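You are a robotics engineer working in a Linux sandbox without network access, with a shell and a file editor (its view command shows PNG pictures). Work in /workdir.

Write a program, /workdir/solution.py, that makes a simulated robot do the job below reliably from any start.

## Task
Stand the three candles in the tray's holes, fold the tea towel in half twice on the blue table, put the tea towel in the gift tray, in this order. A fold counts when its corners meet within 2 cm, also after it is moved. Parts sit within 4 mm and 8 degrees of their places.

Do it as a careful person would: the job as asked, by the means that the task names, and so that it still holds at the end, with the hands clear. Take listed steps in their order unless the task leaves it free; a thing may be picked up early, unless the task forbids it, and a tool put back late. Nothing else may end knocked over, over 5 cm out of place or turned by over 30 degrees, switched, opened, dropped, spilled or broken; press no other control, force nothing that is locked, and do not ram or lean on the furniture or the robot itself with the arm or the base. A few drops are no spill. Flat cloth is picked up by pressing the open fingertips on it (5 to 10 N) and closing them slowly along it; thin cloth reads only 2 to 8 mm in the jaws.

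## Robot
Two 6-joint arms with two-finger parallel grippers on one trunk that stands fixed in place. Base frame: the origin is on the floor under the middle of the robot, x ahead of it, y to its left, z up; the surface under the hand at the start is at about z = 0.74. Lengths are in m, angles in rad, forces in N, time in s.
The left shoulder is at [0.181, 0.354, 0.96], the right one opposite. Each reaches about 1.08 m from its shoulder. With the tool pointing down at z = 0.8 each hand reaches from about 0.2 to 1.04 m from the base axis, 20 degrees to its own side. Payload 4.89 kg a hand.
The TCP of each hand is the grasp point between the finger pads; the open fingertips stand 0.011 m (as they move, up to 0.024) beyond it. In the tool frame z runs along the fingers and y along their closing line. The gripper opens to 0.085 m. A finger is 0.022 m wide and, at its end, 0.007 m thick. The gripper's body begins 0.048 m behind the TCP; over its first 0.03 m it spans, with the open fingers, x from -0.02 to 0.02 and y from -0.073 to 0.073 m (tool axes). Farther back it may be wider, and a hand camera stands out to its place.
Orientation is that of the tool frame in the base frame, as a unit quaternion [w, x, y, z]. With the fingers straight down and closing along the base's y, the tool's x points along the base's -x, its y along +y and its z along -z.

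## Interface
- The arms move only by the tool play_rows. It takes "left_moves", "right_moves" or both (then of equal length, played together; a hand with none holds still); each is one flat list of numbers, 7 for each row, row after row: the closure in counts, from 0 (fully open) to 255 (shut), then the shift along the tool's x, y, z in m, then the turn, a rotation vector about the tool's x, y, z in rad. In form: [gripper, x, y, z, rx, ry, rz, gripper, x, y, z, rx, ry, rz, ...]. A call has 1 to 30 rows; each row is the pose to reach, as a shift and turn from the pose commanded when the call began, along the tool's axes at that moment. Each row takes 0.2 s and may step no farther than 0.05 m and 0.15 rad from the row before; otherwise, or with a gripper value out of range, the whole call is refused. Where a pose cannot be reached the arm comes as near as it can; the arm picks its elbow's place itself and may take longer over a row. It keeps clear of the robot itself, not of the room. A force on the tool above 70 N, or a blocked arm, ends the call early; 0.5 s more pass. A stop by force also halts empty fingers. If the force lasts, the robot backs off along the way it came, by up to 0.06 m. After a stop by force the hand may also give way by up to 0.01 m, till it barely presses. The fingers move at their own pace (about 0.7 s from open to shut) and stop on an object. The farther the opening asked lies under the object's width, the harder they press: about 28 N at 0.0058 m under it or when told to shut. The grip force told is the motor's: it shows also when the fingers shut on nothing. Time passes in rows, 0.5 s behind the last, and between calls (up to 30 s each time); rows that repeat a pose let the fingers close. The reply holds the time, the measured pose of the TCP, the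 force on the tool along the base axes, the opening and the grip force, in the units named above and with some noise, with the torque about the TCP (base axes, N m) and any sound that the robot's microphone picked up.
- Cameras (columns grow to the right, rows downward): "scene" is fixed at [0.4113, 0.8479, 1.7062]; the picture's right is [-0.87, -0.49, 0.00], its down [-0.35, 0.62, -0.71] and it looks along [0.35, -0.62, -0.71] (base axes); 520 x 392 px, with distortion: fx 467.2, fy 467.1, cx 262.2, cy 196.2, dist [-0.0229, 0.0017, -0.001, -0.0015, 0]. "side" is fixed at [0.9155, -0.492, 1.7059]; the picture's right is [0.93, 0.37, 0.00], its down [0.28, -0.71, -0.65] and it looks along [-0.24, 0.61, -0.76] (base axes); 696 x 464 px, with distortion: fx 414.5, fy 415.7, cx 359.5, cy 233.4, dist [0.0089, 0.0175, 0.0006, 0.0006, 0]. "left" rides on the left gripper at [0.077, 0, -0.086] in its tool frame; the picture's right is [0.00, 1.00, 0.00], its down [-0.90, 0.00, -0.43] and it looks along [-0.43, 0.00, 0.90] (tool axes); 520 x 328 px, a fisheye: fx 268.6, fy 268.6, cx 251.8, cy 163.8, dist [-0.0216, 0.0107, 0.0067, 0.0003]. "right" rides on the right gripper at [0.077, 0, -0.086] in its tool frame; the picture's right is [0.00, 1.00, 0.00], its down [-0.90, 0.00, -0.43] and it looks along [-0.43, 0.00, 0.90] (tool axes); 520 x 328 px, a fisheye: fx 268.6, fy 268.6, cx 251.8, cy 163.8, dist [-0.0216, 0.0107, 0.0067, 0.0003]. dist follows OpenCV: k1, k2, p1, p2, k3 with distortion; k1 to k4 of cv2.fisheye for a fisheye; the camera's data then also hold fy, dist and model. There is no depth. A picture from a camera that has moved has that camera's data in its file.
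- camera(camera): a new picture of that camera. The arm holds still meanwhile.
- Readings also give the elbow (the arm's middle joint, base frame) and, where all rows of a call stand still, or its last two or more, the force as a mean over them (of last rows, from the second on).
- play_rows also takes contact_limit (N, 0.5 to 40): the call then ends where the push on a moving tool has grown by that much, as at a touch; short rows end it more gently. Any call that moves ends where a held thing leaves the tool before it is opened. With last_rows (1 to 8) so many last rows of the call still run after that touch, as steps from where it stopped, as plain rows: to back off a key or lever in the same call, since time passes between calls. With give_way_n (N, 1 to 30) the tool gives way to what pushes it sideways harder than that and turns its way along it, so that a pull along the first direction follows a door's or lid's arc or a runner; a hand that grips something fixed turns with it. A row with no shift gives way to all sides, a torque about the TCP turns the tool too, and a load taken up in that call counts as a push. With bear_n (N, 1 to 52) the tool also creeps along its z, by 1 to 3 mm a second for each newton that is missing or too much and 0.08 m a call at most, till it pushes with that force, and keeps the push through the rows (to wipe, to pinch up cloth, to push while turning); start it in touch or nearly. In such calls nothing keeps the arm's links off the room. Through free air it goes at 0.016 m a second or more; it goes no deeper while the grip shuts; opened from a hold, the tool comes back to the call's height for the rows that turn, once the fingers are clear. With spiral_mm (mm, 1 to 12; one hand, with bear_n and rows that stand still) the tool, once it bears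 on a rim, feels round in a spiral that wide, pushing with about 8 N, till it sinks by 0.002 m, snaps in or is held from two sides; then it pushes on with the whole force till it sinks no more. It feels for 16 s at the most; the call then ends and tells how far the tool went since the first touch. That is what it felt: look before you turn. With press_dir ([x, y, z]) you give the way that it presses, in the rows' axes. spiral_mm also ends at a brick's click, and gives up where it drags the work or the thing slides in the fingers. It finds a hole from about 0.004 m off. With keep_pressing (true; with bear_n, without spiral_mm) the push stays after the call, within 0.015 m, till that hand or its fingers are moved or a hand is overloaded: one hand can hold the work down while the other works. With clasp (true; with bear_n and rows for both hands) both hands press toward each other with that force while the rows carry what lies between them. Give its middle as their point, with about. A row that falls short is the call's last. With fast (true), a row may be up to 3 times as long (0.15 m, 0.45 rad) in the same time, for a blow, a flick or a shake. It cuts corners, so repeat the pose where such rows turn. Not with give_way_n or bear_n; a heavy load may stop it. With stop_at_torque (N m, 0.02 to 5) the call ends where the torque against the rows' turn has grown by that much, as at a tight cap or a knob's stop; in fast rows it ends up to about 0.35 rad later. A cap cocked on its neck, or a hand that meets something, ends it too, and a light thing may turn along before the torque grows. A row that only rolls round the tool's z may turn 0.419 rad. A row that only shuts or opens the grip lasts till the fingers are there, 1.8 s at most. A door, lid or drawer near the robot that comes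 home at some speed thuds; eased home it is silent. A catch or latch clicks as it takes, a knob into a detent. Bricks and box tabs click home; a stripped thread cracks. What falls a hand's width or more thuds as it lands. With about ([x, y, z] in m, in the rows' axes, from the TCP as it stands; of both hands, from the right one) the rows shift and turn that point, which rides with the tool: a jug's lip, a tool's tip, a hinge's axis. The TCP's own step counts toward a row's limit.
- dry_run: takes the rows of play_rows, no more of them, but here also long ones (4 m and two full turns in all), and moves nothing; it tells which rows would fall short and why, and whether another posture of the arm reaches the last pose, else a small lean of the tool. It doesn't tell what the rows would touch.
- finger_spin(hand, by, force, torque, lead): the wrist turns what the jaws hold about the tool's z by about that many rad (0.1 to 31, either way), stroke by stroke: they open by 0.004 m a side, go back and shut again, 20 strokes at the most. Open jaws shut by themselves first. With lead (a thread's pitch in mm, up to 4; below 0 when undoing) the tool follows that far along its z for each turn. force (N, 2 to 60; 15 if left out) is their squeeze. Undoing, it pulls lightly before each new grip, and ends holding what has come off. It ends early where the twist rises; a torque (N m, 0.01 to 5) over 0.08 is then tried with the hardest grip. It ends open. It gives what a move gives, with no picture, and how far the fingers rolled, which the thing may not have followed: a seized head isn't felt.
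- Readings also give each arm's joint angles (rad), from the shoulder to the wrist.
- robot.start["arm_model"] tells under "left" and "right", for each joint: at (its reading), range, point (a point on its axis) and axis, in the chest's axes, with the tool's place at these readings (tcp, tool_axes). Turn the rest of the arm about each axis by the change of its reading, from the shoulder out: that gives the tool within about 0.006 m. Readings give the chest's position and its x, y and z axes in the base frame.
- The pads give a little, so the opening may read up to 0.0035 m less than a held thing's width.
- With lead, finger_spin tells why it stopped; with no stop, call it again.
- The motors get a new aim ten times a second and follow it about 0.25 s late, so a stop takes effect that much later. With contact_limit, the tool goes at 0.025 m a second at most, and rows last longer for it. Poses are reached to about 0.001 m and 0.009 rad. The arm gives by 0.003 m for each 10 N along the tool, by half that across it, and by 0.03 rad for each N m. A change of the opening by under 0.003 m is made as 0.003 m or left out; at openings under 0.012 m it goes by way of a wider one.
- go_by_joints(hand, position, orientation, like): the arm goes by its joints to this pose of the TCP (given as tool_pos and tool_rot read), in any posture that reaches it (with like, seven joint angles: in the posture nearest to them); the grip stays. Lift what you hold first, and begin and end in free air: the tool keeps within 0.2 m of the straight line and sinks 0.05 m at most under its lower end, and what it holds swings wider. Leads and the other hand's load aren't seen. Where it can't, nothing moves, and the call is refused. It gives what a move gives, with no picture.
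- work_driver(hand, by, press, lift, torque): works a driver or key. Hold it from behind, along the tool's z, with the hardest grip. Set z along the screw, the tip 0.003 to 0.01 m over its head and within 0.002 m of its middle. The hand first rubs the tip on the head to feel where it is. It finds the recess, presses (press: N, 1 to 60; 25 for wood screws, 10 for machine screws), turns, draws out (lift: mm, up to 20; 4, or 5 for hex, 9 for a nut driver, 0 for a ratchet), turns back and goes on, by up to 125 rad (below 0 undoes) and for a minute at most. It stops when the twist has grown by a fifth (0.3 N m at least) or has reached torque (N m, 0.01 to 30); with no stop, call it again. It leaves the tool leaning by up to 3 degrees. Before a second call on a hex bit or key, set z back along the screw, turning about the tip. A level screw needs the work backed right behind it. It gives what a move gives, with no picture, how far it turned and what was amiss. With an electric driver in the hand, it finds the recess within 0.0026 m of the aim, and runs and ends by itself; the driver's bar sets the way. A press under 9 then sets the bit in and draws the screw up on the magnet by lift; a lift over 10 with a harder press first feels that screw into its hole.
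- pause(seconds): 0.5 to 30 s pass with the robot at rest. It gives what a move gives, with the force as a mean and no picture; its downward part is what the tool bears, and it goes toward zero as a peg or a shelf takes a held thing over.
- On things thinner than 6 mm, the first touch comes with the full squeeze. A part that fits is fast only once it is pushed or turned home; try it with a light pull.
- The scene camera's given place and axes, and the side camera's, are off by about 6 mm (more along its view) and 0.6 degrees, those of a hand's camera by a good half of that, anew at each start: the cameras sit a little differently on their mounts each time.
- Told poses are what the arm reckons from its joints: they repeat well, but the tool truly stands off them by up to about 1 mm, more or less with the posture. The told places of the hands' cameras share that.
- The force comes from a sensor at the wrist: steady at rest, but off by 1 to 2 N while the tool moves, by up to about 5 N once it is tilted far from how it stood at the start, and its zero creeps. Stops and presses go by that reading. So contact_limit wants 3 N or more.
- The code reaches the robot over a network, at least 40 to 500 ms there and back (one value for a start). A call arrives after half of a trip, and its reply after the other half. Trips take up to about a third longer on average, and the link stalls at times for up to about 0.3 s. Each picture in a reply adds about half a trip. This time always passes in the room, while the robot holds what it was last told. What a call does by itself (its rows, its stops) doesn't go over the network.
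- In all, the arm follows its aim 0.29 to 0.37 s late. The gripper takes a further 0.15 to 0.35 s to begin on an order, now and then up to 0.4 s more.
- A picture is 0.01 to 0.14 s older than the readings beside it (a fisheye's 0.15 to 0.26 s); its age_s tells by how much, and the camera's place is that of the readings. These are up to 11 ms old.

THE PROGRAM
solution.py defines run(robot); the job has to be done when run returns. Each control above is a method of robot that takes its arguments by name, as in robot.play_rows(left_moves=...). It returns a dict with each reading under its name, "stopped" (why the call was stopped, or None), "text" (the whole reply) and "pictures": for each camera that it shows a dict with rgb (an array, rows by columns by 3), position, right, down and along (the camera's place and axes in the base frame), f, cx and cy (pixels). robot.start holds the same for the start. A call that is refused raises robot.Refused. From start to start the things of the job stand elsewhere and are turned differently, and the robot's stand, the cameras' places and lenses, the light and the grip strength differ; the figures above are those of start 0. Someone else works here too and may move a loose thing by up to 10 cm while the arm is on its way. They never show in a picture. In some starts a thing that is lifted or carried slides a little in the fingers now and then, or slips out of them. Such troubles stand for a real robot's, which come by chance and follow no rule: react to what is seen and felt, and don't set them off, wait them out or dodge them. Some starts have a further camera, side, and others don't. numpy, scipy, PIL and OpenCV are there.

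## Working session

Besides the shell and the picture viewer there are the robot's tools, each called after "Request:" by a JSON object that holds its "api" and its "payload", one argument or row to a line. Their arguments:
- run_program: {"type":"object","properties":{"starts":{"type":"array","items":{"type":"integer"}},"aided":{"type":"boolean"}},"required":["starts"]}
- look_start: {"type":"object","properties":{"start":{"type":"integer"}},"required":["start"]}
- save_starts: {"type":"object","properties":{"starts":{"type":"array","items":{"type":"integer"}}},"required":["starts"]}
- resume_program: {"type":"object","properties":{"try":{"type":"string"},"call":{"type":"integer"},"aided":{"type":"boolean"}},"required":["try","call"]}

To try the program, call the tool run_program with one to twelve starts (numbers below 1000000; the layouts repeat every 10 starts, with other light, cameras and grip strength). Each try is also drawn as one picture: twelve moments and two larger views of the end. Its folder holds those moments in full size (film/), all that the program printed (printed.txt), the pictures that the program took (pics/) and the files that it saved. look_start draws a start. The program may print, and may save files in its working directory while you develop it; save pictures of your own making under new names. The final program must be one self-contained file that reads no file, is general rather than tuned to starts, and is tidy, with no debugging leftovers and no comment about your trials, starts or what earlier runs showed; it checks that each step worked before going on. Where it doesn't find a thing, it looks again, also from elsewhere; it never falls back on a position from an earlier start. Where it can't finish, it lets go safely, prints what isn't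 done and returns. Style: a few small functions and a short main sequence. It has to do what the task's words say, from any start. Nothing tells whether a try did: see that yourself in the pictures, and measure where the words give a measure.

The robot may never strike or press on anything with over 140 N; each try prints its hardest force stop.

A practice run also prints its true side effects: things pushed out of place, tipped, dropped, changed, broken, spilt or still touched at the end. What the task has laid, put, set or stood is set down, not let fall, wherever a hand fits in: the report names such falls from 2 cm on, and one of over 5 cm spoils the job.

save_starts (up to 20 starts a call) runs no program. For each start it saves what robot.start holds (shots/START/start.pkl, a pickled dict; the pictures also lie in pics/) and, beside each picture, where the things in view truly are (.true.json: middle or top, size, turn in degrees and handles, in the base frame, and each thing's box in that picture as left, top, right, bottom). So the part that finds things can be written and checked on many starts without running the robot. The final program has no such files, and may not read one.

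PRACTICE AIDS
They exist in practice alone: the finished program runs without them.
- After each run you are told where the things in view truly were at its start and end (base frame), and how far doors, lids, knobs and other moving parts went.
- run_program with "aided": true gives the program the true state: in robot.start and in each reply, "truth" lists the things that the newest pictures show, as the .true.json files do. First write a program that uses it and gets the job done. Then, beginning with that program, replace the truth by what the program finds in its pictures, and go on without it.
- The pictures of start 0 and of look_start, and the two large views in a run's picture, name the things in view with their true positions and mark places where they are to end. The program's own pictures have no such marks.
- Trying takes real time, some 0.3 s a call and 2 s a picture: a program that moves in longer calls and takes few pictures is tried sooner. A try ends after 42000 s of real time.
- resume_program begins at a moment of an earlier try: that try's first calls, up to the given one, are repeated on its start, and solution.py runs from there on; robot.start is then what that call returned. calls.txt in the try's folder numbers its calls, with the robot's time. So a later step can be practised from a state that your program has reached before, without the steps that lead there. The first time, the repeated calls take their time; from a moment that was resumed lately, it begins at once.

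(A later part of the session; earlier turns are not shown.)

```bash
cd /workdir && cat src/fold.py
```

```text
PACKET_LENGTH, PACKET_WIDTH = TOWEL_LENGTH / 2, TOWEL_WIDTH / 2
OVERHANG = 0.018  # how far an edge of the cloth juts out beyond the table's when it is taken: more would hang down
INSET = 0.03  # how far inside the table's edge it is brought before that
BITE = 0.015  # how far the fingers then reach on to it
SWEEP = 0.835  # how far out the held edge goes for a fold, as a share of the length that is folded
SKEW = 0.003  # the first fold is made this much askew: its layers shift when they are taken for the second
SETBACK = 0.01  # the second fold is made this much short: its upper half creeps forward when the packet is turned over

# Places of the fingertips: v, height, and lean towards v; from an edge of the cloth, the last two ways in the tray's frame.
OVERLOOK, PRESSING, POISED = (0.04, 0.13, 0), (0.055, 0.002, 0), (-0.06, 0.11, 0.5)
UNDER, NIP = (-0.07, -0.01, 0.9), (0.002, 0.002, 0.9)
UP_WAY = [(0, 0.03, 0.9), (0.09, 0.2, 0.9), (0.09, 0.31, 0.7)]
DOWN_WAY = [(-0.3, 0.31, 0.5), (-0.41, 0.31, 0.5), (-0.41, 0.225, 0.5), (-0.3, 0.19, 0.3), (-0.2, 0.11, 0.1), (-0.12, 0.04, 0),
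            (-0.095, 0.017, -0.1)]
OFF_WAY = [(-0.085, 0.03, -0.05), (-0.085, 0.1, 0)]


class Hold(Frame):
    """A frame at an edge of the cloth, v into it. spots: the u of each hand; tilt: how far it points towards the other."""

    def __init__(self, frame, spots, tilt=0.0):
        super().__init__(frame.origin, frame.deep)
        self.spots, self.tilt = spots, tilt

    def on(self, frame, v=0.0, u=0.0):
        return Hold(Frame(frame.at(u, v), frame.deep), self.spots, self.tilt)

    def pose(self, hand, v, height, lean):
        """The shut fingertips at this place, closing along v, and leaning as nearly so as the arm allows; or None."""
        place, yaw = self.at(self.spots[hand], v), self.yaw - SIDE[hand] * np.pi / 2
        leans = sorted(np.arange(-10, 14) / 10, key=lambda other: abs(other - lean))
        poses = (tip_pose(place, height, yaw, self.tilt, SIDE[hand] * other) for other in leans)
        return next((pose for pose in poses if spare_reach(hand, pose) > 0.006), None)

    def reaches(self, *point):
        return all(self.pose(hand, *point) is not None for hand in self.spots)

    def farthest(self, v, height, lean):
        """This v, drawn in as far as either arm needs."""
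        for nearer in np.arange(v, v - 0.2, -0.005):
            if self.reaches(nearer, height, lean):
                return nearer
        raise Amiss

    def poses(self, v, height, lean):
        v = self.farthest(v, height, lean)
        return {hand: self.pose(hand, v, height, lean) for hand in self.spots}

    def follow(self, arms, way, speed=0.2):
        stages = [self.poses(*point) for point in way]
        arms.move({hand: [stage[hand] for stage in stages] for hand in self.spots}, speed, cloth=True)


def folding_way(length, short=0.0):
    """Outwards with the hanging cloth, its lower edge swept back by the table's, till more than half of it lies;
    then back low towards that edge. short: how much less far out than usual the arms get."""
    free, far = length - 0.017, SWEEP * length - short
    return [(-0.06, 0.7 * free, 0.6), (0.45 * free - 1.3 * short, 0.7 * free + 0.4 * short, 0.9),
            (0.62 * length - 1.5 * short, min(0.8 * free + 0.5 * short, free - 0.02), 0.9),
            (far, 0.55 * free, 0.9), (far, 0.37 * free, 0.9), (far - 0.115, 0.055, 0.3)]


def find_brink(scene, length, width, spots, tilt):
    """The hold on the table's near edge that has room for cloth of this size, and where the arms fold it best."""
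    def roomy(hold):
        place = hold.at(*np.meshgrid(np.linspace(-width / 2, width / 2, 5), np.linspace(0.03, 0.45, 5)))
        return min(free_margin(scene, place).min(), edge_margin(scene, place).min()) > 0.01

    def strain(hold):
        way = [UNDER] * 8 + [NIP] * 3 + folding_way(length)
        poses = [(hand, hold.pose(hand, *point), point[2]) for point in way for hand in HANDS]
        return (sum(2 if pose is None else (SIDE[hand] * pose[5] - lean) ** 2 for hand, pose, lean in poses)
                + max(distance_to(hand, hold.at(spot, 0.3)) for hand, spot in hold.spots.items()))

    holds = [Hold(Frame(scene.table.at(u, 0), scene.table.deep), spots, tilt) for u in np.arange(-0.4, 0.41, 0.02)]
    return min(list(filter(roomy, holds)) or holds, key=strain)


def long_brink(scene):
    """The hold for the first fold."""
    return find_brink(scene, TOWEL_WIDTH, TOWEL_LENGTH, {hand: SIDE[hand] * (TOWEL_LENGTH / 2 - 0.02) for hand in HANDS}, 0)


def short_brink(scene):
    """The hold for the second fold, and the hand that has the corners in it: the one that reaches out over the table best."""
    brinks = {anchor: find_brink(scene, TOWEL_LENGTH, PACKET_WIDTH + 0.1, {
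        hand: SIDE[hand] * (PACKET_WIDTH / 2 - (0.018 if hand == anchor else 0.034)) for hand in HANDS}, 0.3) for anchor in HANDS}
    anchor = min(HANDS, key=lambda hand: distance_to(hand, brinks[hand].at(0, 0.34)))
    return brinks[anchor], anchor


def between(start, goal):
    """Frames that lead from one to the other."""
    turn = wrap(goal.yaw - start.yaw)
    return [Frame(start.origin + share * (goal.origin - start.origin), towards(start.yaw + share * turn))
            for share in np.linspace(0, 1, 2 + int(8 * abs(turn)))]


def slide(arms, way):
    """Presses the shut fingertips on the cloth at the way's first poses and draws it along the table through the others."""
    press_on(arms, way[0], 0)
    down = {hand: np.r_[0, 0, arms.aim[hand][2] - pose[2] - 0.001, 0, 0, 0] for hand, pose in way[0].items()}
    arms.move({hand: [poses[hand] + down[hand] for poses in (*way, way[-1])] for hand in down}, 0.12)
    arms.log("slid", *down)  # dev
    arms.move({hand: [within_reach(hand, raised(arms.aim[hand], arms.aim[hand][2] + 0.04))] for hand in down})


def draw_to(arms, edge, goal):
    """Slides the cloth by this edge till that lies at the goal."""
    slide(arms, [goal.on(frame).poses(*PRESSING) for frame in between(edge, goal)])


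def turn_strip(arms, end, goal, far_hand):
    """Swings the strip round by both its ends till this one lies at the goal."""
    def pose(hand, frame):
        yaw = near_bearing(hand, goal.origin, goal.yaw) + wrap(frame.yaw - goal.yaw)
        return reach_tip(hand, frame.at(*spots[hand]), PRESSING[1], yaw, least=0.45)

    u = -0.03 * SIDE[far_hand]
    far = next((v for v in np.arange(0.44, 0.26, -0.02) if distance_to(far_hand, goal.at(u, v)) < 1.08), 0.26)
    spots = {far_hand: (u, far), OTHER[far_hand]: (-u, PRESSING[0])}
    slide(arms, [{hand: pose(hand, frame) for hand in spots} for frame in between(end, goal)])


def sight_corner(view, place, long, short):
    """Where a corner of the towel lies near this place, from its two stripes and its long edge; None if they don't show."""
    def mean(image, shifts, along, inside):
        a, b = np.meshgrid(along, inside)
        marks = place + np.outer(a, long) + np.outer(b, short)
        return view.sample(image, at_height(marks + shifts[:, None], CLOTH_Z + 0.002)).mean(axis=1)

    def likeness(shifts):
        stripes, gaps = (mean(red, shifts, np.add.outer(STRIPES, (-off, off)), np.arange(0.002, 0.03, 0.004)) for off in (0.0015, 0.006))
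        outside, inside = (mean(blue, shifts, np.arange(0.01, 0.06, 0.01), sign * np.array([0.001, 0.003, 0.007])) for sign in (-1, 1))
        return np.clip((stripes - gaps) / 0.3, 0.01, None) ** 0.5 * (outside - inside)

    red, blue = view.excess("r", "g"), view.blue()
    shift, clarity = best_shift(likeness, 2, 0.075, 51)
    view.dev = np.round(1000 * shift @ np.array([long, short]).T).astype(int).tolist(), round(float(clarity), 2)  # dev
    return place + shift if clarity > 0.4 else None


def sight_edge(views, guess, width, anchor):
    """A frame at the middle of the edge whose corners show near the guess, and their distance; or None and 0.
    anchor: the hand from whose corner the middle is measured, if any."""
    corners = {}
    for hand, view in views.items():
        sides = -SIDE[hand] * guess.left, guess.deep
        corners[hand] = sight_corner(view, guess.at(SIDE[hand] * width / 2, 0), *sides[::1 if width > TOWEL_WIDTH else -1])
    if any(corner is None for corner in corners.values()):
        return None, 0
    span = corners["left"] - corners["right"]
    middle = corners[anchor] - SIDE[anchor] * width / 2 * unit(span) if anchor else corners["right"] + span / 2
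    return Frame(middle, -across(span)), np.linalg.norm(span)


def mend_brink(brink, views):
    """Moves the hold on to the table's near edge, as that shows under these cameras."""
    errors = []
    for view in views:
        u, offsets = brink.uv(view.position)[0], np.arange(-0.0145, 0.015, 0.001)
        places = brink.at(*np.meshgrid(u + np.linspace(-0.06, 0.06, 13), offsets))
        blue = view.sample(view.blue(), at_height(places, TABLE_Z)) > 0.5
        errors += list(offsets[blue.argmax(axis=0)][blue.any(axis=0) & ~blue[0]] - 0.0005)
    brink.origin = brink.at(0, np.median(errors or [0]))


def nip(arms, brink):
    """Brings the lower fingers up under the jutting edge and shuts the upper ones on it."""
    def pose(hand, opening, back=0.0, down=0.0):
        shut = brink.poses(NIP[0] - back, NIP[1] - down, NIP[2])[hand]
        tool = axes(shut)
        return shut + np.r_[tool @ (0, np.sign(tool[2, 1]) * opening / 2, finger_retreat(opening)), 0, 0, 0]

    go(arms, brink.poses(*POISED))
    ways = {hand: [pose(hand, JAW_SPAN, *off) for off in ((0.045, 0.036), (0.006, 0.036), (0.006, 0.036), (0.006, 0.005))]
            for hand in brink.spots}
    arms.move(ways)
    if not arms.are_at({hand: way[-1] for hand, way in ways.items()}, 0.01):
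        arms.move({hand: way[:1] for hand, way in ways.items()})
        raise Amiss
    arms.play({hand: [(pose(hand, share * JAW_SPAN, 0.006 * share, 0.005 * share), max(share - 0.2, 0.2) * JAW_SPAN)
                      for share in (1, 0.8, 0.6, 0.4, 0.2, 0)] + [(pose(hand, 0), 0)] * 2 for hand in brink.spots})
    arms.log("nipped " + " ".join(f"{arms.readings[hand + '_grip_force']:.0f}N" for hand in brink.spots), *brink.spots)  # dev


def withdraw(arms, hold, v, height):
    """Opens the fingers a little and draws them back off the edge that they hold at this place."""
    arms.grip(dict.fromkeys(hold.spots, 0.013), 2)
    hold.follow(arms, [(v - 0.035, height + 0.003, 0.8), (v - 0.045, 0.06, 0.7)], 0.1)


def take_edge(arms, edge, brink, width, anchor):
    """Looks closely at this edge, slides it out over the table's and takes it there. A rucked edge is taken
    with the hands that much nearer together, so that it is drawn straight when they rise."""
    go(arms, brink.on(edge).poses(*OVERLOOK))
    arms.tag = "over"  # dev
    views = {hand: arms.look(hand) for hand in HANDS}
    mend_brink(brink, views.values())
    guess = edge  # dev
    edge, span = sight_edge(views, edge, width, anchor)
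    report(arms, f"over {[v.dev for v in views.values()]} span {span:.3f}", edge or guess)  # dev
    if not -0.06 * width < span - width < 0.018:
        raise Amiss
    other, rucked = OTHER[anchor], max(width - 0.004 - span, 0)
    hold = Hold(brink, {**brink.spots, other: brink.spots[other] - SIDE[other] * rucked}, brink.tilt)
    draw_to(arms, edge, hold.on(hold, -OVERHANG))
    nip(arms, hold)
    hold.follow(arms, [(-0.012, 0.05, 0.9)], 0.24)


def lay_half(arms, brink, length, width, anchor):
    """Lifts the cloth till it hangs and lays its lower half down. Returns the hold at the trailing edge, and that edge's length."""
    far = brink.farthest(*folding_way(length)[-2])
    guess = brink.on(brink, far - 0.18)
    brink.follow(arms, [(-0.04, 0.6 * length - 0.01, 0.6)], 0.24)
    for _ in range(2):
        brink.follow(arms, [(-0.08, length, 0.4)], 0.24)
        snap(arms, "hang", brink)  # dev
        brink.follow(arms, folding_way(length, SWEEP * length - far))
        arms.tag = "tail"  # dev
        views = {hand: arms.look(hand) for hand in HANDS}
        tail, span = sight_edge(views, guess, width, anchor)
        report(arms, f"tail {[v.dev for v in views.values()]} span {span:.3f} far {far:.3f}", tail or guess)  # dev
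        if abs(span - width) < 0.025:
            return brink.on(tail), span
        guess.follow(arms, [(0.05, 0.6 * length, 0.6), (0, length, 0.4)], 0.24)
    raise Amiss


def set_down(arms, place, height):
    """Lays the held edge down at this place."""
    place.follow(arms, [(BITE + 0.035, height + 0.012, 0.7), (BITE, height, 0.8)], 0.12)
    arms.log("placed", *HANDS)  # dev
    withdraw(arms, place, BITE, height)


def depth_at(cloth, edge, u):
    """How far the cloth reaches from its straight edge at this place."""
    return 0.02 + cloth.extent(edge.at(u, 0.02), edge.deep)


def handy_edge(scene, cloth, brink):
    """The straight long edge of the open towel that the hands can best slide to the brink, or None."""
    def handy(edge):
        places = {hand: edge.at(u, PRESSING[0]) for hand, u in brink.spots.items()}
        return (edge.deep @ brink.deep > -0.2 and depth_at(cloth, edge, 0) > 0.2 and brink.on(edge).reaches(*PRESSING)
                and arm_gap(places) > 0.2 and all(free_margin(scene, place) > -0.02 for place in places.values()))

    return max(filter(handy, cloth.straight_edges()), key=lambda edge: edge.deep @ brink.deep, default=None)


def near_edge(cloth, guess, width):
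    """A frame at the middle of the folded towel's straight edge, which lies near this one."""
    left, right = (guess.at(u, 0.05 - cloth.extent(guess.at(u, 0.05), -guess.deep)) for u in (width / 2 - 0.035, 0.035 - width / 2))
    edge = Frame((left + right) / 2, across(right - left))
    left, right = (cloth.extent(edge.at(0, 0.05), sign * edge.left) for sign in (1, -1))
    return Frame(edge.at((left - right) / 2, 0), edge.deep)


def check_strip(arms, scene, tail):
    """Returns the open edge of the towel that was folded once here. If its layers don't match, the hands take the upper one."""
    targets = {hand: at_height(tail.at(0.17 * SIDE[hand], 0.09), TABLE_Z) for hand in HANDS}
    arms.tag = "strip"  # dev
    cloth = Cloth(scene, look_at(arms, targets, 0.36, slant=0.15, offset=0.2))
    edge = near_edge(cloth, tail, TOWEL_LENGTH)
    depths = np.array([depth_at(cloth, edge, u) for u in (-0.21, -0.15, -0.07, 0.07, 0.15, 0.21)])
    length = 2 * cloth.extent(edge.at(0, 0.05), edge.left)
    report(arms, "strip", tail)  # dev
    arms.log(f"STRIP depths {np.round(1000 * depths).astype(int).tolist()} length {length:.3f}")  # dev
    if np.abs(depths - PACKET_WIDTH).max() < 0.0095 and abs(length - TOWEL_LENGTH - 0.002) < 0.012:
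        return edge
    if depths.min() > 0.12:
        pinch(arms, {hand: crease_grip(hand, edge.at(SIDE[hand] * (length / 2 - 0.026), 0.055), edge.left) for hand in HANDS}, CORNER_OPENING)
    raise Amiss


def fold_lengthwise(arms, scene, edge, brink, anchor):
    """Takes this long edge to the other one, matching them best at the anchor's end. Returns where they meet."""
    if edge.deep @ brink.deep < 0.97 or not 0.02 < brink.uv(edge.origin)[1] < 0.15:
        draw_to(arms, edge, brink.on(brink, INSET))
        edge = brink.on(brink, INSET)
    take_edge(arms, edge, brink, TOWEL_LENGTH, anchor)
    tail, _ = lay_half(arms, brink, TOWEL_WIDTH, TOWEL_LENGTH, anchor)
    set_down(arms, tail.on(tail, u=-SKEW * SIDE[anchor]), 0.013)
    return check_strip(arms, scene, tail)


def see_packet(arms, scene, frame, v):
    """The twice folded towel as it shows from straight above this place, if its outline is that of a neat packet."""
    cloth = Cloth(scene, look_at(arms, {"right": at_height(frame.at(0, v), TABLE_Z)}, 0.36, frame.yaw, 0.0, 0.2))
    report(arms, arms.tag, frame)  # dev
    if cloth.share < 0.2:
        raise Amiss
    middle, _, length, width = bounding_box(cloth.points)
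    arms.log(f"PACKET box {1000 * length:.0f} x {1000 * width:.0f} fill {len(cloth.points) * cloth.STEP ** 2 / length / width:.3f} middle {np.round(1000 * frame.uv(middle))}")  # dev
    if np.hypot(max(length - PACKET_LENGTH - 0.004, 0), max(width - PACKET_WIDTH - 0.002, 0)) > 0.025:
        raise Amiss
    return cloth


def fold_across(arms, scene, strip, brink, anchor):
    """Turns one end of the strip to the table's edge and takes it to the other end. Returns where they meet."""
    end = Frame(strip.at(-SIDE[anchor] * TOWEL_LENGTH / 2, PACKET_WIDTH / 2), SIDE[anchor] * strip.left)
    turn_strip(arms, end, brink.on(brink, INSET), anchor)
    take_edge(arms, brink.on(brink, INSET), brink, PACKET_WIDTH, anchor)
    tail, span = lay_half(arms, brink, TOWEL_LENGTH, PACKET_WIDTH, None)
    if span > PACKET_WIDTH + 0.011:
        raise Amiss
    set_down(arms, tail.on(tail, SETBACK), 0.016)
    arms.tag = "packet"  # dev
    return near_edge(see_packet(arms, scene, tail, 0.11), tail, PACKET_WIDTH)


def put_in_tray(arms, scene, end, brink, anchor):
    """Lifts the packet by its open end and draws it over the tray's near rim, so that it lies down turned over."""
    draw_to(arms, end, brink.on(brink, -OVERHANG - 0.009))
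    side_look(arms, "slid", brink)  # dev
    arms.tag = "holes"  # dev
    sight_holes(arms, scene)
    hold = Hold(brink, {"right": 0.016 * SIDE[anchor]})
    nip(arms, hold)
    if arms.width("right") < 0.003:
        withdraw(arms, hold, *NIP[:2])
        raise Amiss
    hold.follow(arms, UP_WAY, 0.15)
    hold.on(scene.tray).follow(arms, DOWN_WAY, 0.15)
    arms.log("laid", "right")  # dev
    side_look(arms, "held", scene.tray)  # dev
    arms.grip({"right": 0.022})
    hold.on(scene.tray).follow(arms, OFF_WAY, 0.1)
    arms.tag = "tray"  # dev
    if not on_tray_floor(scene.tray, see_packet(arms, scene, scene.tray, -0.2).points).all():
        raise Amiss
```

```bash
cd /workdir && cat src/towelsee.py src/towel.py
```

```text
TOWEL_LENGTH, TOWEL_WIDTH = 0.494, 0.354
STRIPES = (0.021, 0.038)  # from the short edges


class Corner:
    """A corner of the towel, with the directions in which its long and its short edge leave it."""

    def __init__(self, place, long, short, likeness, flat=True):
        self.place, self.long, self.short, self.likeness, self.flat = place, long, short, likeness, flat
        self.inward = unit(long + short)


def blunt_corner(place, inward, likeness):
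    return Corner(place, unit(inward + across(inward)), unit(inward - across(inward)), likeness, flat=False)


def colour_map(view, points):
    """How much warmer, redder and yellower than the bare table these points look."""
    colours = np.array([view.sample(view.excess(*pair), points) for pair in ("rb", "rg", "gb")])
    bare = colours[0] < -0.08
    return colours - (np.median(colours[:, bare], axis=1)[:, None, None] if bare.any() else 0)


class Cloth:
    """The towel as it shows from above, put together from the nearest of the views at each place."""

    STEP = 0.002

    def __init__(self, scene, views):
        self.table, self.views, self.grid = scene.table, views, table_grid(scene.table, self.STEP, 0.012)
        floor = on_tray_floor(scene.tray, self.grid)
        points = np.dstack([self.grid, np.where(floor, TRAY_FLOOR, TABLE_Z) + 0.003])
        nearness = np.array([view.sample(view.clear, points) / np.sum((points - view.position) ** 2, axis=-1)
                             for view in views])
        best = nearness.argmax(axis=0)
        self.rgb = np.choose(best[..., None], [view.sample(view.rgb, points) for view in views])  # dev
        warmth, red, yellow = np.choose(best, [colour_map(view, points) for view in views])
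        covered = (nearness.max(axis=0) > 0.5) & (np.maximum(warmth / 0.225, red / 0.2) > 0.55)
        wooden = np.abs(yellow - 0.28) < 0.12
        covered &= ~in_tray(scene.tray, self.grid, 0.025) | (floor & ~wooden)
        covered[covered] = scene.fixtures.query(self.grid[covered], distance_upper_bound=0.02)[0] > 0.01
        inside = ndimage.binary_fill_holes(largest(opened(covered, 1)))
        warmth, red = (image - np.median(image[inside | ~inside.any()]) for image in (warmth, red))
        self.mask, self.red = np.float32(inside), np.float32(np.clip(red / 0.14, 0, 1))
        self.printed = self.mask * ((warmth > 0.12) | (red > 0.09))
        self.points, self.rim = self.grid[inside], self.grid[inside & ~ndimage.binary_erosion(inside)]
        self.share = len(self.points) * self.STEP ** 2 / (TOWEL_LENGTH * TOWEL_WIDTH)
        self.corners = self.find_corners() if len(self.points) else []

    def at(self, image, xy):
        """The values of one of this map's images at these places."""
        u, v = np.moveaxis(self.table.uv(xy) - self.table.uv(self.grid[0, 0]), -1, 0) / self.STEP
        return ndimage.map_coordinates(image, [v, u], order=1)

    def extent(self, start, direction):
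        """How far the cloth goes on from start in this direction."""
        lines = Frame(start, direction).grid((-0.015, 0.016), (0.0005, 0.5), 0.001)
        return 0.001 * np.median(self.at(self.mask, lines).sum(axis=0))

    def corner_likeness(self, places, long, short):
        """From 0 to 1: how well the outline and the stripes fit corners that lie flat."""
        def mean(image, a, b):
            a, b = (np.ravel(values)[:, None, None] for values in np.meshgrid(a, b))
            return self.at(image, places + a * long + b * short).mean(axis=0)

        along, stripes = np.linspace(0.005, 0.055, 6), np.array(STRIPES)
        edges = [mean(self.mask, *inner) - mean(self.mask, *outer)
                 for inner, outer in (((0.004, along), (-0.004, along)), ((along, 0.004), (along, -0.004)))]
        gaps = np.array([0.01, stripes.mean(), 0.049])
        striped = np.max([mean(self.red, stripes + off, along) - mean(self.red, gaps + off, along)
                          for off in (-0.002, 0, 0.002)], axis=0)
        return (edges[0] + edges[1] + 2 * striped) / 4

    def find_corners(self):
        """The corners that lie flat and free, clearest first."""
        tips = self.rim[self.at(cv2.blur(self.mask, (15, 15)), self.rim) < 0.42]
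        inward = heading((self.at(self.mask, tips[:, None] + circle(0.025)) @ circle(1)).T)
        found = []
        for turn, side in itertools.product(np.radians(np.arange(-15, 16, 5)), (np.pi / 4, -np.pi / 4)):
            long, short = towards(inward + turn - side).T, towards(inward + turn + side).T
            places = tips - 0.001 * (long + short)
            found += [Corner(*fit) for fit in zip(places, long, short, self.corner_likeness(places, long, short)) if fit[3] > 0.7]
        corners = []
        for corner in sorted(found, key=lambda corner: -corner.likeness):
            if all(np.linalg.norm(corner.place - other.place) > 0.03 for other in corners):
                corners.append(corner)
        return corners

    def handles(self):
        """The corners; then the places where the outline juts out: the sharper and more striped, the likelier."""
        kernel = np.float32(disc(0.04 / self.STEP))
        cover = self.at(cv2.filter2D(self.mask, -1, kernel / kernel.sum()), self.rim)
        stripes = self.grid[self.mask * cv2.morphologyEx(self.red, cv2.MORPH_TOPHAT, disc(3)) > 0.4]
        handles = list(self.corners)
        for share, place in sorted(zip(cover, self.rim), key=lambda entry: entry[0]):
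            if share < 0.44 and all(np.linalg.norm(place - handle.place) > 0.045 for handle in handles):
                inward = unit(self.points[np.linalg.norm(self.points - place, axis=1) < 0.05].mean(axis=0) - place + 1e-9)
                striped = min(np.sum(np.linalg.norm(stripes - place, axis=1) < 0.05) / 40, 1)
                handles.append(blunt_corner(place, inward, 0.35 * min((0.5 - share) / 0.25, 1) + 0.25 * striped))
        return handles

    def overlaid(self, corner):
        """Higher where another layer lies across this corner's edges: its print shows in the long edge's
        plain margin, and it hides the stripes."""
        def cost(slant):
            def mean(image, insets, length):
                a, b = (values[..., None] for values in np.meshgrid(np.arange(0.05, length, 0.004), insets))
                return self.at(image, corner.place + a * corner.long + (b + slant * a) * corner.short).mean()

            outline = mean(self.mask, 0.004, 0.11) - mean(self.mask, -0.004, 0.11)
            return mean(self.printed, [0.004, 0.008, 0.012], 0.36) + 0.1 * (1 - outline)

        a, b = (values[..., None] for values in np.meshgrid(np.arange(0.005, 0.07, 0.002), np.arange(0.05, 0.3, 0.004)))
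        striped = self.at(self.red, corner.place + a * corner.long + b * corner.short).max(axis=1) > 0.5
        return min(map(cost, np.arange(-0.14, 0.15, 0.02))) - 0.15 * striped.mean()

    def far_end(self, corner, handles):
        """The handle at the other end of this corner's long edge, or None. Where the towel lies open but for that
        end, it is a place on the edge short of the tucked part, so that this can drop open."""
        end = corner.place + (TOWEL_LENGTH - 0.025) * corner.long
        other = min(handles, key=lambda handle: np.linalg.norm(handle.place - end))
        if np.linalg.norm(other.place - end) > 0.11:
            return None
        inside = corner.place + ((other.place - corner.place) @ corner.long - 0.05) * corner.long + 0.06 * corner.short
        inset = self.extent(inside, -corner.short)
        if other.flat or self.share < 0.62 or abs(inset - 0.06) > 0.03:
            return other
        return Corner(inside - inset * corner.short, -corner.long, corner.short, other.likeness)

    def long_edges(self):
        """Pairs of handles at the ends of a long edge, those that lie most freely first."""
        handles = self.handles()
        pairs = [(corner, other) for corner in self.corners if (other := self.far_end(corner, handles))]
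        return sorted(pairs, key=lambda pair: self.overlaid(pair[0]) - 0.1 * pair[1].likeness)

    def straight_edges(self):
        """Frames at the middles of the long edges that lie straight from a corner to what looks like one, v into the cloth."""
        def likeness(place, long):
            fits = np.array([[*(place + shift), *towards(heading(long) + turn)]
                             for shift in circle(0.004, 8) for turn in (-0.15, 0, 0.15)])
            longs, side = fits[:, 2:], np.sign(across(long) @ corner.short)
            return self.corner_likeness(fits[:, :2], longs, side * longs[:, ::-1] * [-1, 1]).max()

        edges = []
        for corner, other in itertools.product(self.corners, self.handles()):
            span = other.place - corner.place
            if (-0.025 < np.linalg.norm(span) - TOWEL_LENGTH < 0.015 and corner.long @ unit(span) > 0.98
                    and likeness(other.place, -span) > 0.45):
                edges.append(Frame(corner.place + span / 2, across(span) * np.sign(across(span) @ corner.short)))
        return edges


FINGER = 0.0245  # the shut fingertips beyond the grasp point
CLOTH_Z = TABLE_Z + 0.001
DIAGONAL = np.hypot(TOWEL_LENGTH, TOWEL_WIDTH)
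RUN_UP = 0.1  # how much farther than its length the cloth is drawn while it is laid


def tip_pose(xy, height, yaw, tilt=0.0, roll=0.0):
    """The pose that has the lowest edge of the shut fingertips this high above the cloth on the table."""
    pose = pose_at((*xy, CLOTH_Z + height + 0.011 * abs(np.sin(tilt)) + 0.008 * abs(np.sin(roll))), yaw, tilt, roll)
    pose[:3] -= FINGER * axes(pose)[:, 2]
    return pose


def fingertips(pose):
    return (pose[:3] + FINGER * axes(pose)[:, 2])[:2]


def finger_retreat(opening):
    """How much shorter the fingers are at this opening than when shut."""
    return 1.6 * opening ** 2


def reach_tip(hand, xy, height, yaw, tilt=None, roll=None, least=0.0):
    """The pose with the fingertips at this point. What isn't given of tilt and roll is as small as the reach allows."""
    free = np.array([tilt is None, roll is None])
    helpful = unit(free * towards(bearing(hand, xy) - yaw + 1e-9)) * np.sign(distance_to(hand, xy) - 0.5)
    poses = (tip_pose(xy, height, yaw, *np.where(free, lean * helpful, (tilt or 0, roll or 0)))
             for lean in least + np.arange(0, 0.6 + min(7 * height, 0.7), 0.05))
    return within_reach(hand, max(poses, key=lambda pose: min(spare_reach(hand, pose), 0.01)))


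def reach_margin(hand, xy, height=0.0):
    """Roughly how much farther out or in the fingertips could go at this height above the table."""
    distance = distance_to(hand, xy)
    return np.minimum(np.interp(height, [0, 0.1, 0.35, 0.62], [1.04, 1.09, 1.09, 1.0]) - distance, distance - 0.3)


def free_margin(scene, xy):
    """How far these points are from the tray's side of the table and from the things at the back."""
    beside = scene.tray.uv(xy)[..., 0] * np.sign(scene.tray.uv(scene.table.origin)[0]) - 0.158
    return np.minimum(beside, scene.fixtures.query(xy, distance_upper_bound=0.08)[0] - 0.03)


def edge_margin(scene, xy):
    u, v = np.moveaxis(scene.table.uv(xy), -1, 0)
    return np.minimum(scene.table.length / 2 - np.abs(u), np.minimum(v, scene.table.depth - v)) - 0.012


class Lane(Frame):
    """Where hanging cloth is laid down: it will cover v from -length to 0. holds: the u of each hand."""

    def __init__(self, origin, deep, length, holds, over_edge, score=0.0):
        super().__init__(origin, deep)
        self.length, self.holds, self.over_edge, self.score = length, holds, over_edge, score

    def way(self, rest, sweep):
        """Place (v) and height of the fingertips. The lower edge is swept back by the table's edge or by its top."""
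        start, length = -self.length - RUN_UP, self.length
        touch = (start, sweep) if self.over_edge else (0.03 - length, length - 0.035)
        return [(start, length + 0.025), touch, (-0.06, 0.03), (0, rest)]


def find_lane(scene, length, width, holds, then=(), yaw=None, ahead=None, over_edge=0.3):
    """The best lane for cloth of this size. then: (hand, u, v) that is to be well within reach afterwards;
    yaw: the line along which it needs no turning of the cloth; ahead: the direction that it is to have, roughly;
    over_edge: the merit of drawing the cloth up over the table's near edge."""
    middles, turns = table_grid(scene.table, 0.02).reshape(-1, 2), scene.table.yaw + np.radians(np.arange(0, 360, 7.5))
    middles = middles[free_margin(scene, middles) > 0]
    origin, deep = np.repeat(middles, len(turns), axis=0), np.tile(towards(turns).T, (len(middles), 1))
    left, sides, start = deep[:, ::-1] * [-1, 1], np.linspace(-width / 2, width / 2, 4), -length - RUN_UP
    laid = np.array([origin + u * left + v * deep for u in sides for v in np.linspace(-length, 0.02, 5)])
    hung = np.array([origin + u * left + start * deep for u in sides])
    room = np.min([*free_margin(scene, laid), *edge_margin(scene, laid), *(free_margin(scene, hung) + 0.03)], axis=0)
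    beyond = scene.table.uv(hung)[..., 1].max(axis=0) < -0.045
    merit = 2 * np.minimum(room, 0.03) + np.where(beyond, over_edge, -0.3 * (edge_margin(scene, hung).min(axis=0) < 0))
    merit -= 0 if yaw is None else 0.03 * np.abs(left @ towards(yaw))
    merit -= 0 if ahead is None else np.maximum(0.6 - deep @ ahead, 0)
    scores = []
    for sign in (1, -1):
        ends = [{hand: origin + sign * u * left + v * deep for hand, u in holds.items()} for v in (start, 0)]
        reach = np.min([reach_margin(hand, places[hand], height) for places, height in zip(ends, (length, 0)) for hand in holds]
                       + [reach_margin(hand, origin + sign * u * left + v * deep) - 0.08 for hand, u, v in then], axis=0)
        apart = np.min([arm_gap(places) for places in ends], axis=0) - 0.2 if len(holds) == 2 else 1
        scores.append(merit + np.minimum(reach, 0.1) + 0.5 * np.minimum(apart, 0.1)
                      + 20 * np.minimum(np.minimum(room, reach), np.minimum(apart, 0)))
        scene.dev = getattr(scene, "dev", [])[-1:] + [(room, reach, apart + 0 * room)]  # dev
    mirrored, best = np.unravel_index(np.argmax(scores), np.shape(scores))
    lane = Lane(origin[best], deep[best], length, {hand: -u if mirrored else u for hand, u in holds.items()}, beyond[best], np.max(scores))
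    lane.info = f"{np.round(scene.table.uv(origin[best]), 2)} {np.degrees(wrap(heading(deep[best]) - scene.table.yaw)):.0f} room {room[best]:.3f} reach {scene.dev[mirrored][1][best]:.3f} apart {scene.dev[mirrored][2][best]:.2f} edge {lane.over_edge}"  # dev
    return lane


def press_on(arms, poses, opening):
    """Sets the open fingertips down on the cloth under these poses."""
    go(arms, {hand: raised(pose, pose[2] + 0.025) for hand, pose in poses.items()}, opening)
    for hand, pose in poses.items():
        arms.move({hand: [raised(pose, pose[2] - 0.016)]}, contact_limit=4)


def pinch(arms, poses, opening):
    """Presses the open fingertips on the cloth under these poses and shuts them along it."""
    press_on(arms, poses, opening)
    arms.move({hand: [raised(arms.aim[hand], arms.aim[hand][2] - 0.0015)] for hand in poses})
    rise = max(finger_retreat(opening) - 0.006, 0)
    arms.play({hand: [(raised(arms.aim[hand], arms.aim[hand][2] + share * rise), (1 - share) * opening)
                      for share in (1 / 3, 2 / 3, 1)] for hand in poses})
    arms.log(f"pinched {opening}", *poses)  # dev


def lift(arms, places, height, yaws, tilt=None):
    """Raises the held cloth till it hangs, and takes each hand over its place."""
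    ways = {}
    for hand, there in places.items():
        start = arms.aim[hand]
        here = fingertips(start)
        ways[hand] = [within_reach(hand, raised(start, start[2] + 0.03))] + [
            reach_tip(hand, here + share * (there - here), rise * height, start[3] + share * (yaws[hand] - start[3]), tilt)
            for share, rise in ((0.1, 0.5), (0.4, 1), (0.7, 1), (1, 1))]
    arms.move(ways, cloth=True)
    arms.log("lifted", *places)  # dev


def hand_gap(arms):
    return fingertips(arms.pose("left")) - fingertips(arms.pose("right"))


def stretch(arms, most):
    """Moves the hands apart till the cloth between them is taut. Returns their distance then, or None."""
    shift = np.r_[unit(hand_gap(arms)) * (most - np.linalg.norm(hand_gap(arms))) / 2, 0, 0, 0, 0]
    ends = {hand: [within_reach(hand, arms.aim[hand] + SIDE[hand] * shift)] for hand in HANDS}
    taut = arms.move(ends, cloth=True, contact_limit=3)
    arms.log(f"taut {np.linalg.norm(hand_gap(arms)):.3f} {bool(taut)}", *HANDS)  # dev
    return np.linalg.norm(hand_gap(arms)) if taut else None


def lay(arms, lane, way, yaws, tilt=None, speed=0.2):
    """Lays the hanging cloth down, drawing it along so that its lower edge trails."""
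    arms.move({hand: [reach_tip(hand, lane.at(u, v), height, yaws[hand], tilt) for v, height in way]
               for hand, u in lane.holds.items()}, speed, cloth=True)
    arms.log("laid", *lane.holds)  # dev


def release(arms, strokes, opening=0.04):
    """Opens the fingers and draws each hand off by its stroke, which lays the pinched fold flat."""
    arms.grip(dict.fromkeys(strokes, opening))
    arms.move({hand: [within_reach(hand, arms.aim[hand] + np.r_[stroke, rise, 0, 0, 0]) for rise in (0.002, 0.06)]
               for hand, stroke in strokes.items()}, speed=0.12)


def see_towel(arms, scene, attempt=0):
    """The cloth as both hands see it from above the free part of the table."""
    middle = scene.table.at(0.15, 0.2)
    return Cloth(scene, survey(arms, middle, (scene.table.yaw + heading(middle)) / 2, attempt, 0.56))


CORNER_INSET, CORNER_OPENING = 0.04, 0.06


def grip_point(corner):
    return corner.place + CORNER_INSET * corner.inward


def pinchable(scene, hand, corner):
    xy = grip_point(corner)
    return (reach_margin(hand, xy) > -0.03 and edge_margin(scene, xy) > 0.015 and scene.fixtures.query(xy)[0] > 0.01
            and (on_tray_floor(scene.tray, xy, 0.06) or not in_tray(scene.tray, xy, 0.04)))


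def corner_grip(hand, corner):
    """The pose that pinches this corner along its middle line, the cloth on the side of the other hand."""
    xy = grip_point(corner)
    turn = np.clip(wrap(heading(corner.inward) + SIDE[hand] * np.pi / 2 - bearing(hand, xy)), -2.6, 2.6)
    for share in (1, 0.75, 0.5, 0.25, 0):
        askew = wrap(turn, np.pi) * (1 - share)
        pose = reach_tip(hand, xy, 0, bearing(hand, xy) + np.clip(turn - askew, -2.6, 2.6), roll=0)
        if np.linalg.norm(fingertips(pose) - xy) < 0.001:
            return pose
    return reach_tip(hand, xy, 0, bearing(hand, xy), roll=0)


def crease_grip(hand, xy, crease):
    """The pose that pinches up a fold along this direction."""
    return reach_tip(hand, xy, 0, near_bearing(hand, xy, heading(crease), np.pi), roll=0)


def turned(yaw, crease):
    """The yaw nearest to this one that has the held fold along the direction crease."""
    return yaw + wrap(heading(crease) - yaw, np.pi)


def hem_grips(corners):
    """By hand, poses that pinch the flat corners across their long edge: that takes no pleat along with them."""
    places = {hand: corner.place + 0.016 * corner.long + 0.042 * corner.short for hand, corner in corners.items() if corner.flat}
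    poses = {hand: crease_grip(hand, xy, corners[hand].long) for hand, xy in places.items()}
    return {hand: pose for hand, pose in poses.items() if np.linalg.norm(fingertips(pose) - places[hand]) < 0.003}


def share_out(scene, pairs):
    """The first of these pairs of handles that the two hands can pinch together, by hands; or None."""
    for pair in pairs:
        for grips in (dict(zip(HANDS, pair)), dict(zip(HANDS, pair[::-1]))):
            if (all(pinchable(scene, hand, corner) for hand, corner in grips.items())
                    and arm_gap({hand: grip_point(corner) for hand, corner in grips.items()}) > 0.2):
                return grips
    return None


def far_pairs(handles):
    """Pairs of handles that lie far apart, the likeliest to be corners first."""
    def length(pair):
        return np.linalg.norm(pair[0].place - pair[1].place)

    pairs = [pair for pair in itertools.combinations(handles, 2) if length(pair) > 0.38]
    return sorted(pairs, key=lambda pair: -pair[0].likeness - pair[1].likeness - 3 * min(length(pair), 0.52))


def single_grip(scene, cloth, afresh):
    """The likeliest corner that a hand can pinch, or else a place on the cloth's outline or inside it; by hand.
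    afresh: a place well inside comes first, where the fingers take only the top layer."""
    def blunt(place, likeness):
        return blunt_corner(place, unit(cloth.points.mean(axis=0) - place + 1e-9), likeness)

    depth = ndimage.distance_transform_edt(cloth.mask) * cloth.STEP
    inner = [blunt(place, 0) for place in cloth.rim[::20]] + [
        blunt(place, 1 + min(cloth.at(depth, place[None])[0], 0.05) if afresh else -0.1) for place in cloth.points[::100]]
    choices = [(hand, handle) for handle in cloth.handles() + inner for hand in HANDS if pinchable(scene, hand, handle)]
    handy = max(HANDS, key=lambda hand: trail_lane(scene, hand).score)
    return dict(sorted(choices, key=lambda choice: choice[1].likeness + 0.5 * (choice[0] == handy))[-1:])


def trail_lane(scene, hand):
    return find_lane(scene, DIAGONAL - 0.04, 0.16, {hand: 0}, [(OTHER[hand], 0, -0.55)],
                     ahead=np.array([0, SIDE[hand]]), over_edge=-0.3)


def trail(arms, scene, hand):
    """Lays the cloth that hangs from one hand out in a line. Returns where its held end is."""
    lane = trail_lane(scene, hand)
    arms.log(f"trail {hand} {lane.info}")  # dev
    yaws = {hand: near_bearing(hand, lane.origin, lane.yaw - SIDE[hand] * np.pi / 2)}
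    lift(arms, {hand: lane.at(0, -lane.length - RUN_UP)}, lane.length + 0.025, yaws)
    lay(arms, lane, lane.way(0.002, lane.length / 2), yaws)
    release(arms, {hand: 0.035 * lane.deep})
    return [lane.origin]


def spread_lane(scene, length, gap):
    """The lane for cloth that hangs this far down from two points this far apart."""
    holds = {hand: SIDE[hand] * (gap - 0.008) / 2 for hand in HANDS}
    return find_lane(scene, length, max(gap + 0.03, min(gap + 0.09, 0.5)), holds,
                     [(hand, SIDE[hand] * min(gap, 0.45) / 2, -length) for hand in HANDS])


def spread(arms, scene, length, hems):
    """Stretches the cloth between the hands and lays it down. Returns where its held ends are.
    hems: the hands that hold a fold along the edge; the others hold one across it."""
    def yaws():
        ahead = heading(-across(lane.left * np.sign(lane.holds["left"])))
        return {hand: turned(arms.aim[hand][3], lane.left) if hand in hems else ahead for hand in HANDS}

    lane, slack = spread_lane(scene, length, 0.44), np.linalg.norm(hand_gap(arms)) - 0.015
    lift(arms, {hand: lane.at(np.sign(u) * slack / 2, -0.22) for hand, u in lane.holds.items()}, 0.38, yaws())
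    if gap := stretch(arms, DIAGONAL - 0.03):
        lane = spread_lane(scene, length, gap)
    arms.log(f"spread {lane.info}")  # dev
    lay(arms, lane, [(0.05 - length, length + 0.07), *lane.way(0.002, length / 2)], yaws())
    release(arms, {hand: 0.035 * unit(lane.deep + np.sign(u) * lane.left) for hand, u in lane.holds.items()})
    return [lane.at(u, 0) for u in lane.holds.values()]


def open_out(arms, scene, cloth, history):
    """One step towards a flat towel: by a long edge, else by the ends of a trail, else by one corner.
    history: for each step before, where the points were laid that it held; returns those of this step."""
    def held_last(corner):
        return any(np.linalg.norm(corner.place - place) < 0.1 for place in history[-1])

    if cloth.share < 0.05:
        raise Amiss
    folded = cloth.share < 0.33 and len(cloth.points) * cloth.STEP ** 2 > 0.9 * np.prod(bounding_box(cloth.points)[2:])
    stalled = sum(len(held) == 2 for held in history[-5:]) == 5
    edges = [pair for pair in cloth.long_edges() if cloth.share > 0.45 and not stalled and not all(map(held_last, pair))]
    by_edge = share_out(scene, edges)
    by_ends = len(history[-1]) == 1 and share_out(scene, far_pairs(cloth.handles()))
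    grips = by_edge or by_ends or single_grip(scene, cloth, len(history[-1]) == 1 or folded)
    if not grips:
        raise Amiss
    hems = hem_grips(by_edge or {})
    arms.log(f"chosen {'E' if by_edge else ''}" + " ".join(f"{h[0].upper() if h in hems else h[0]}{np.linalg.norm(arms.true[:, :2] - k.place, axis=1).argmin()}:{k.likeness:.2f}/{1000 * np.linalg.norm(arms.true[:, :2] - k.place, axis=1).min():.0f}" for h, k in grips.items()))  # dev
    pinch(arms, {hand: hems[hand] if hand in hems else corner_grip(hand, corner) for hand, corner in grips.items()}, CORNER_OPENING)
    return spread(arms, scene, 0.325 if by_edge else 0.3, hems) if len(grips) == 2 else trail(arms, scene, *grips)
```

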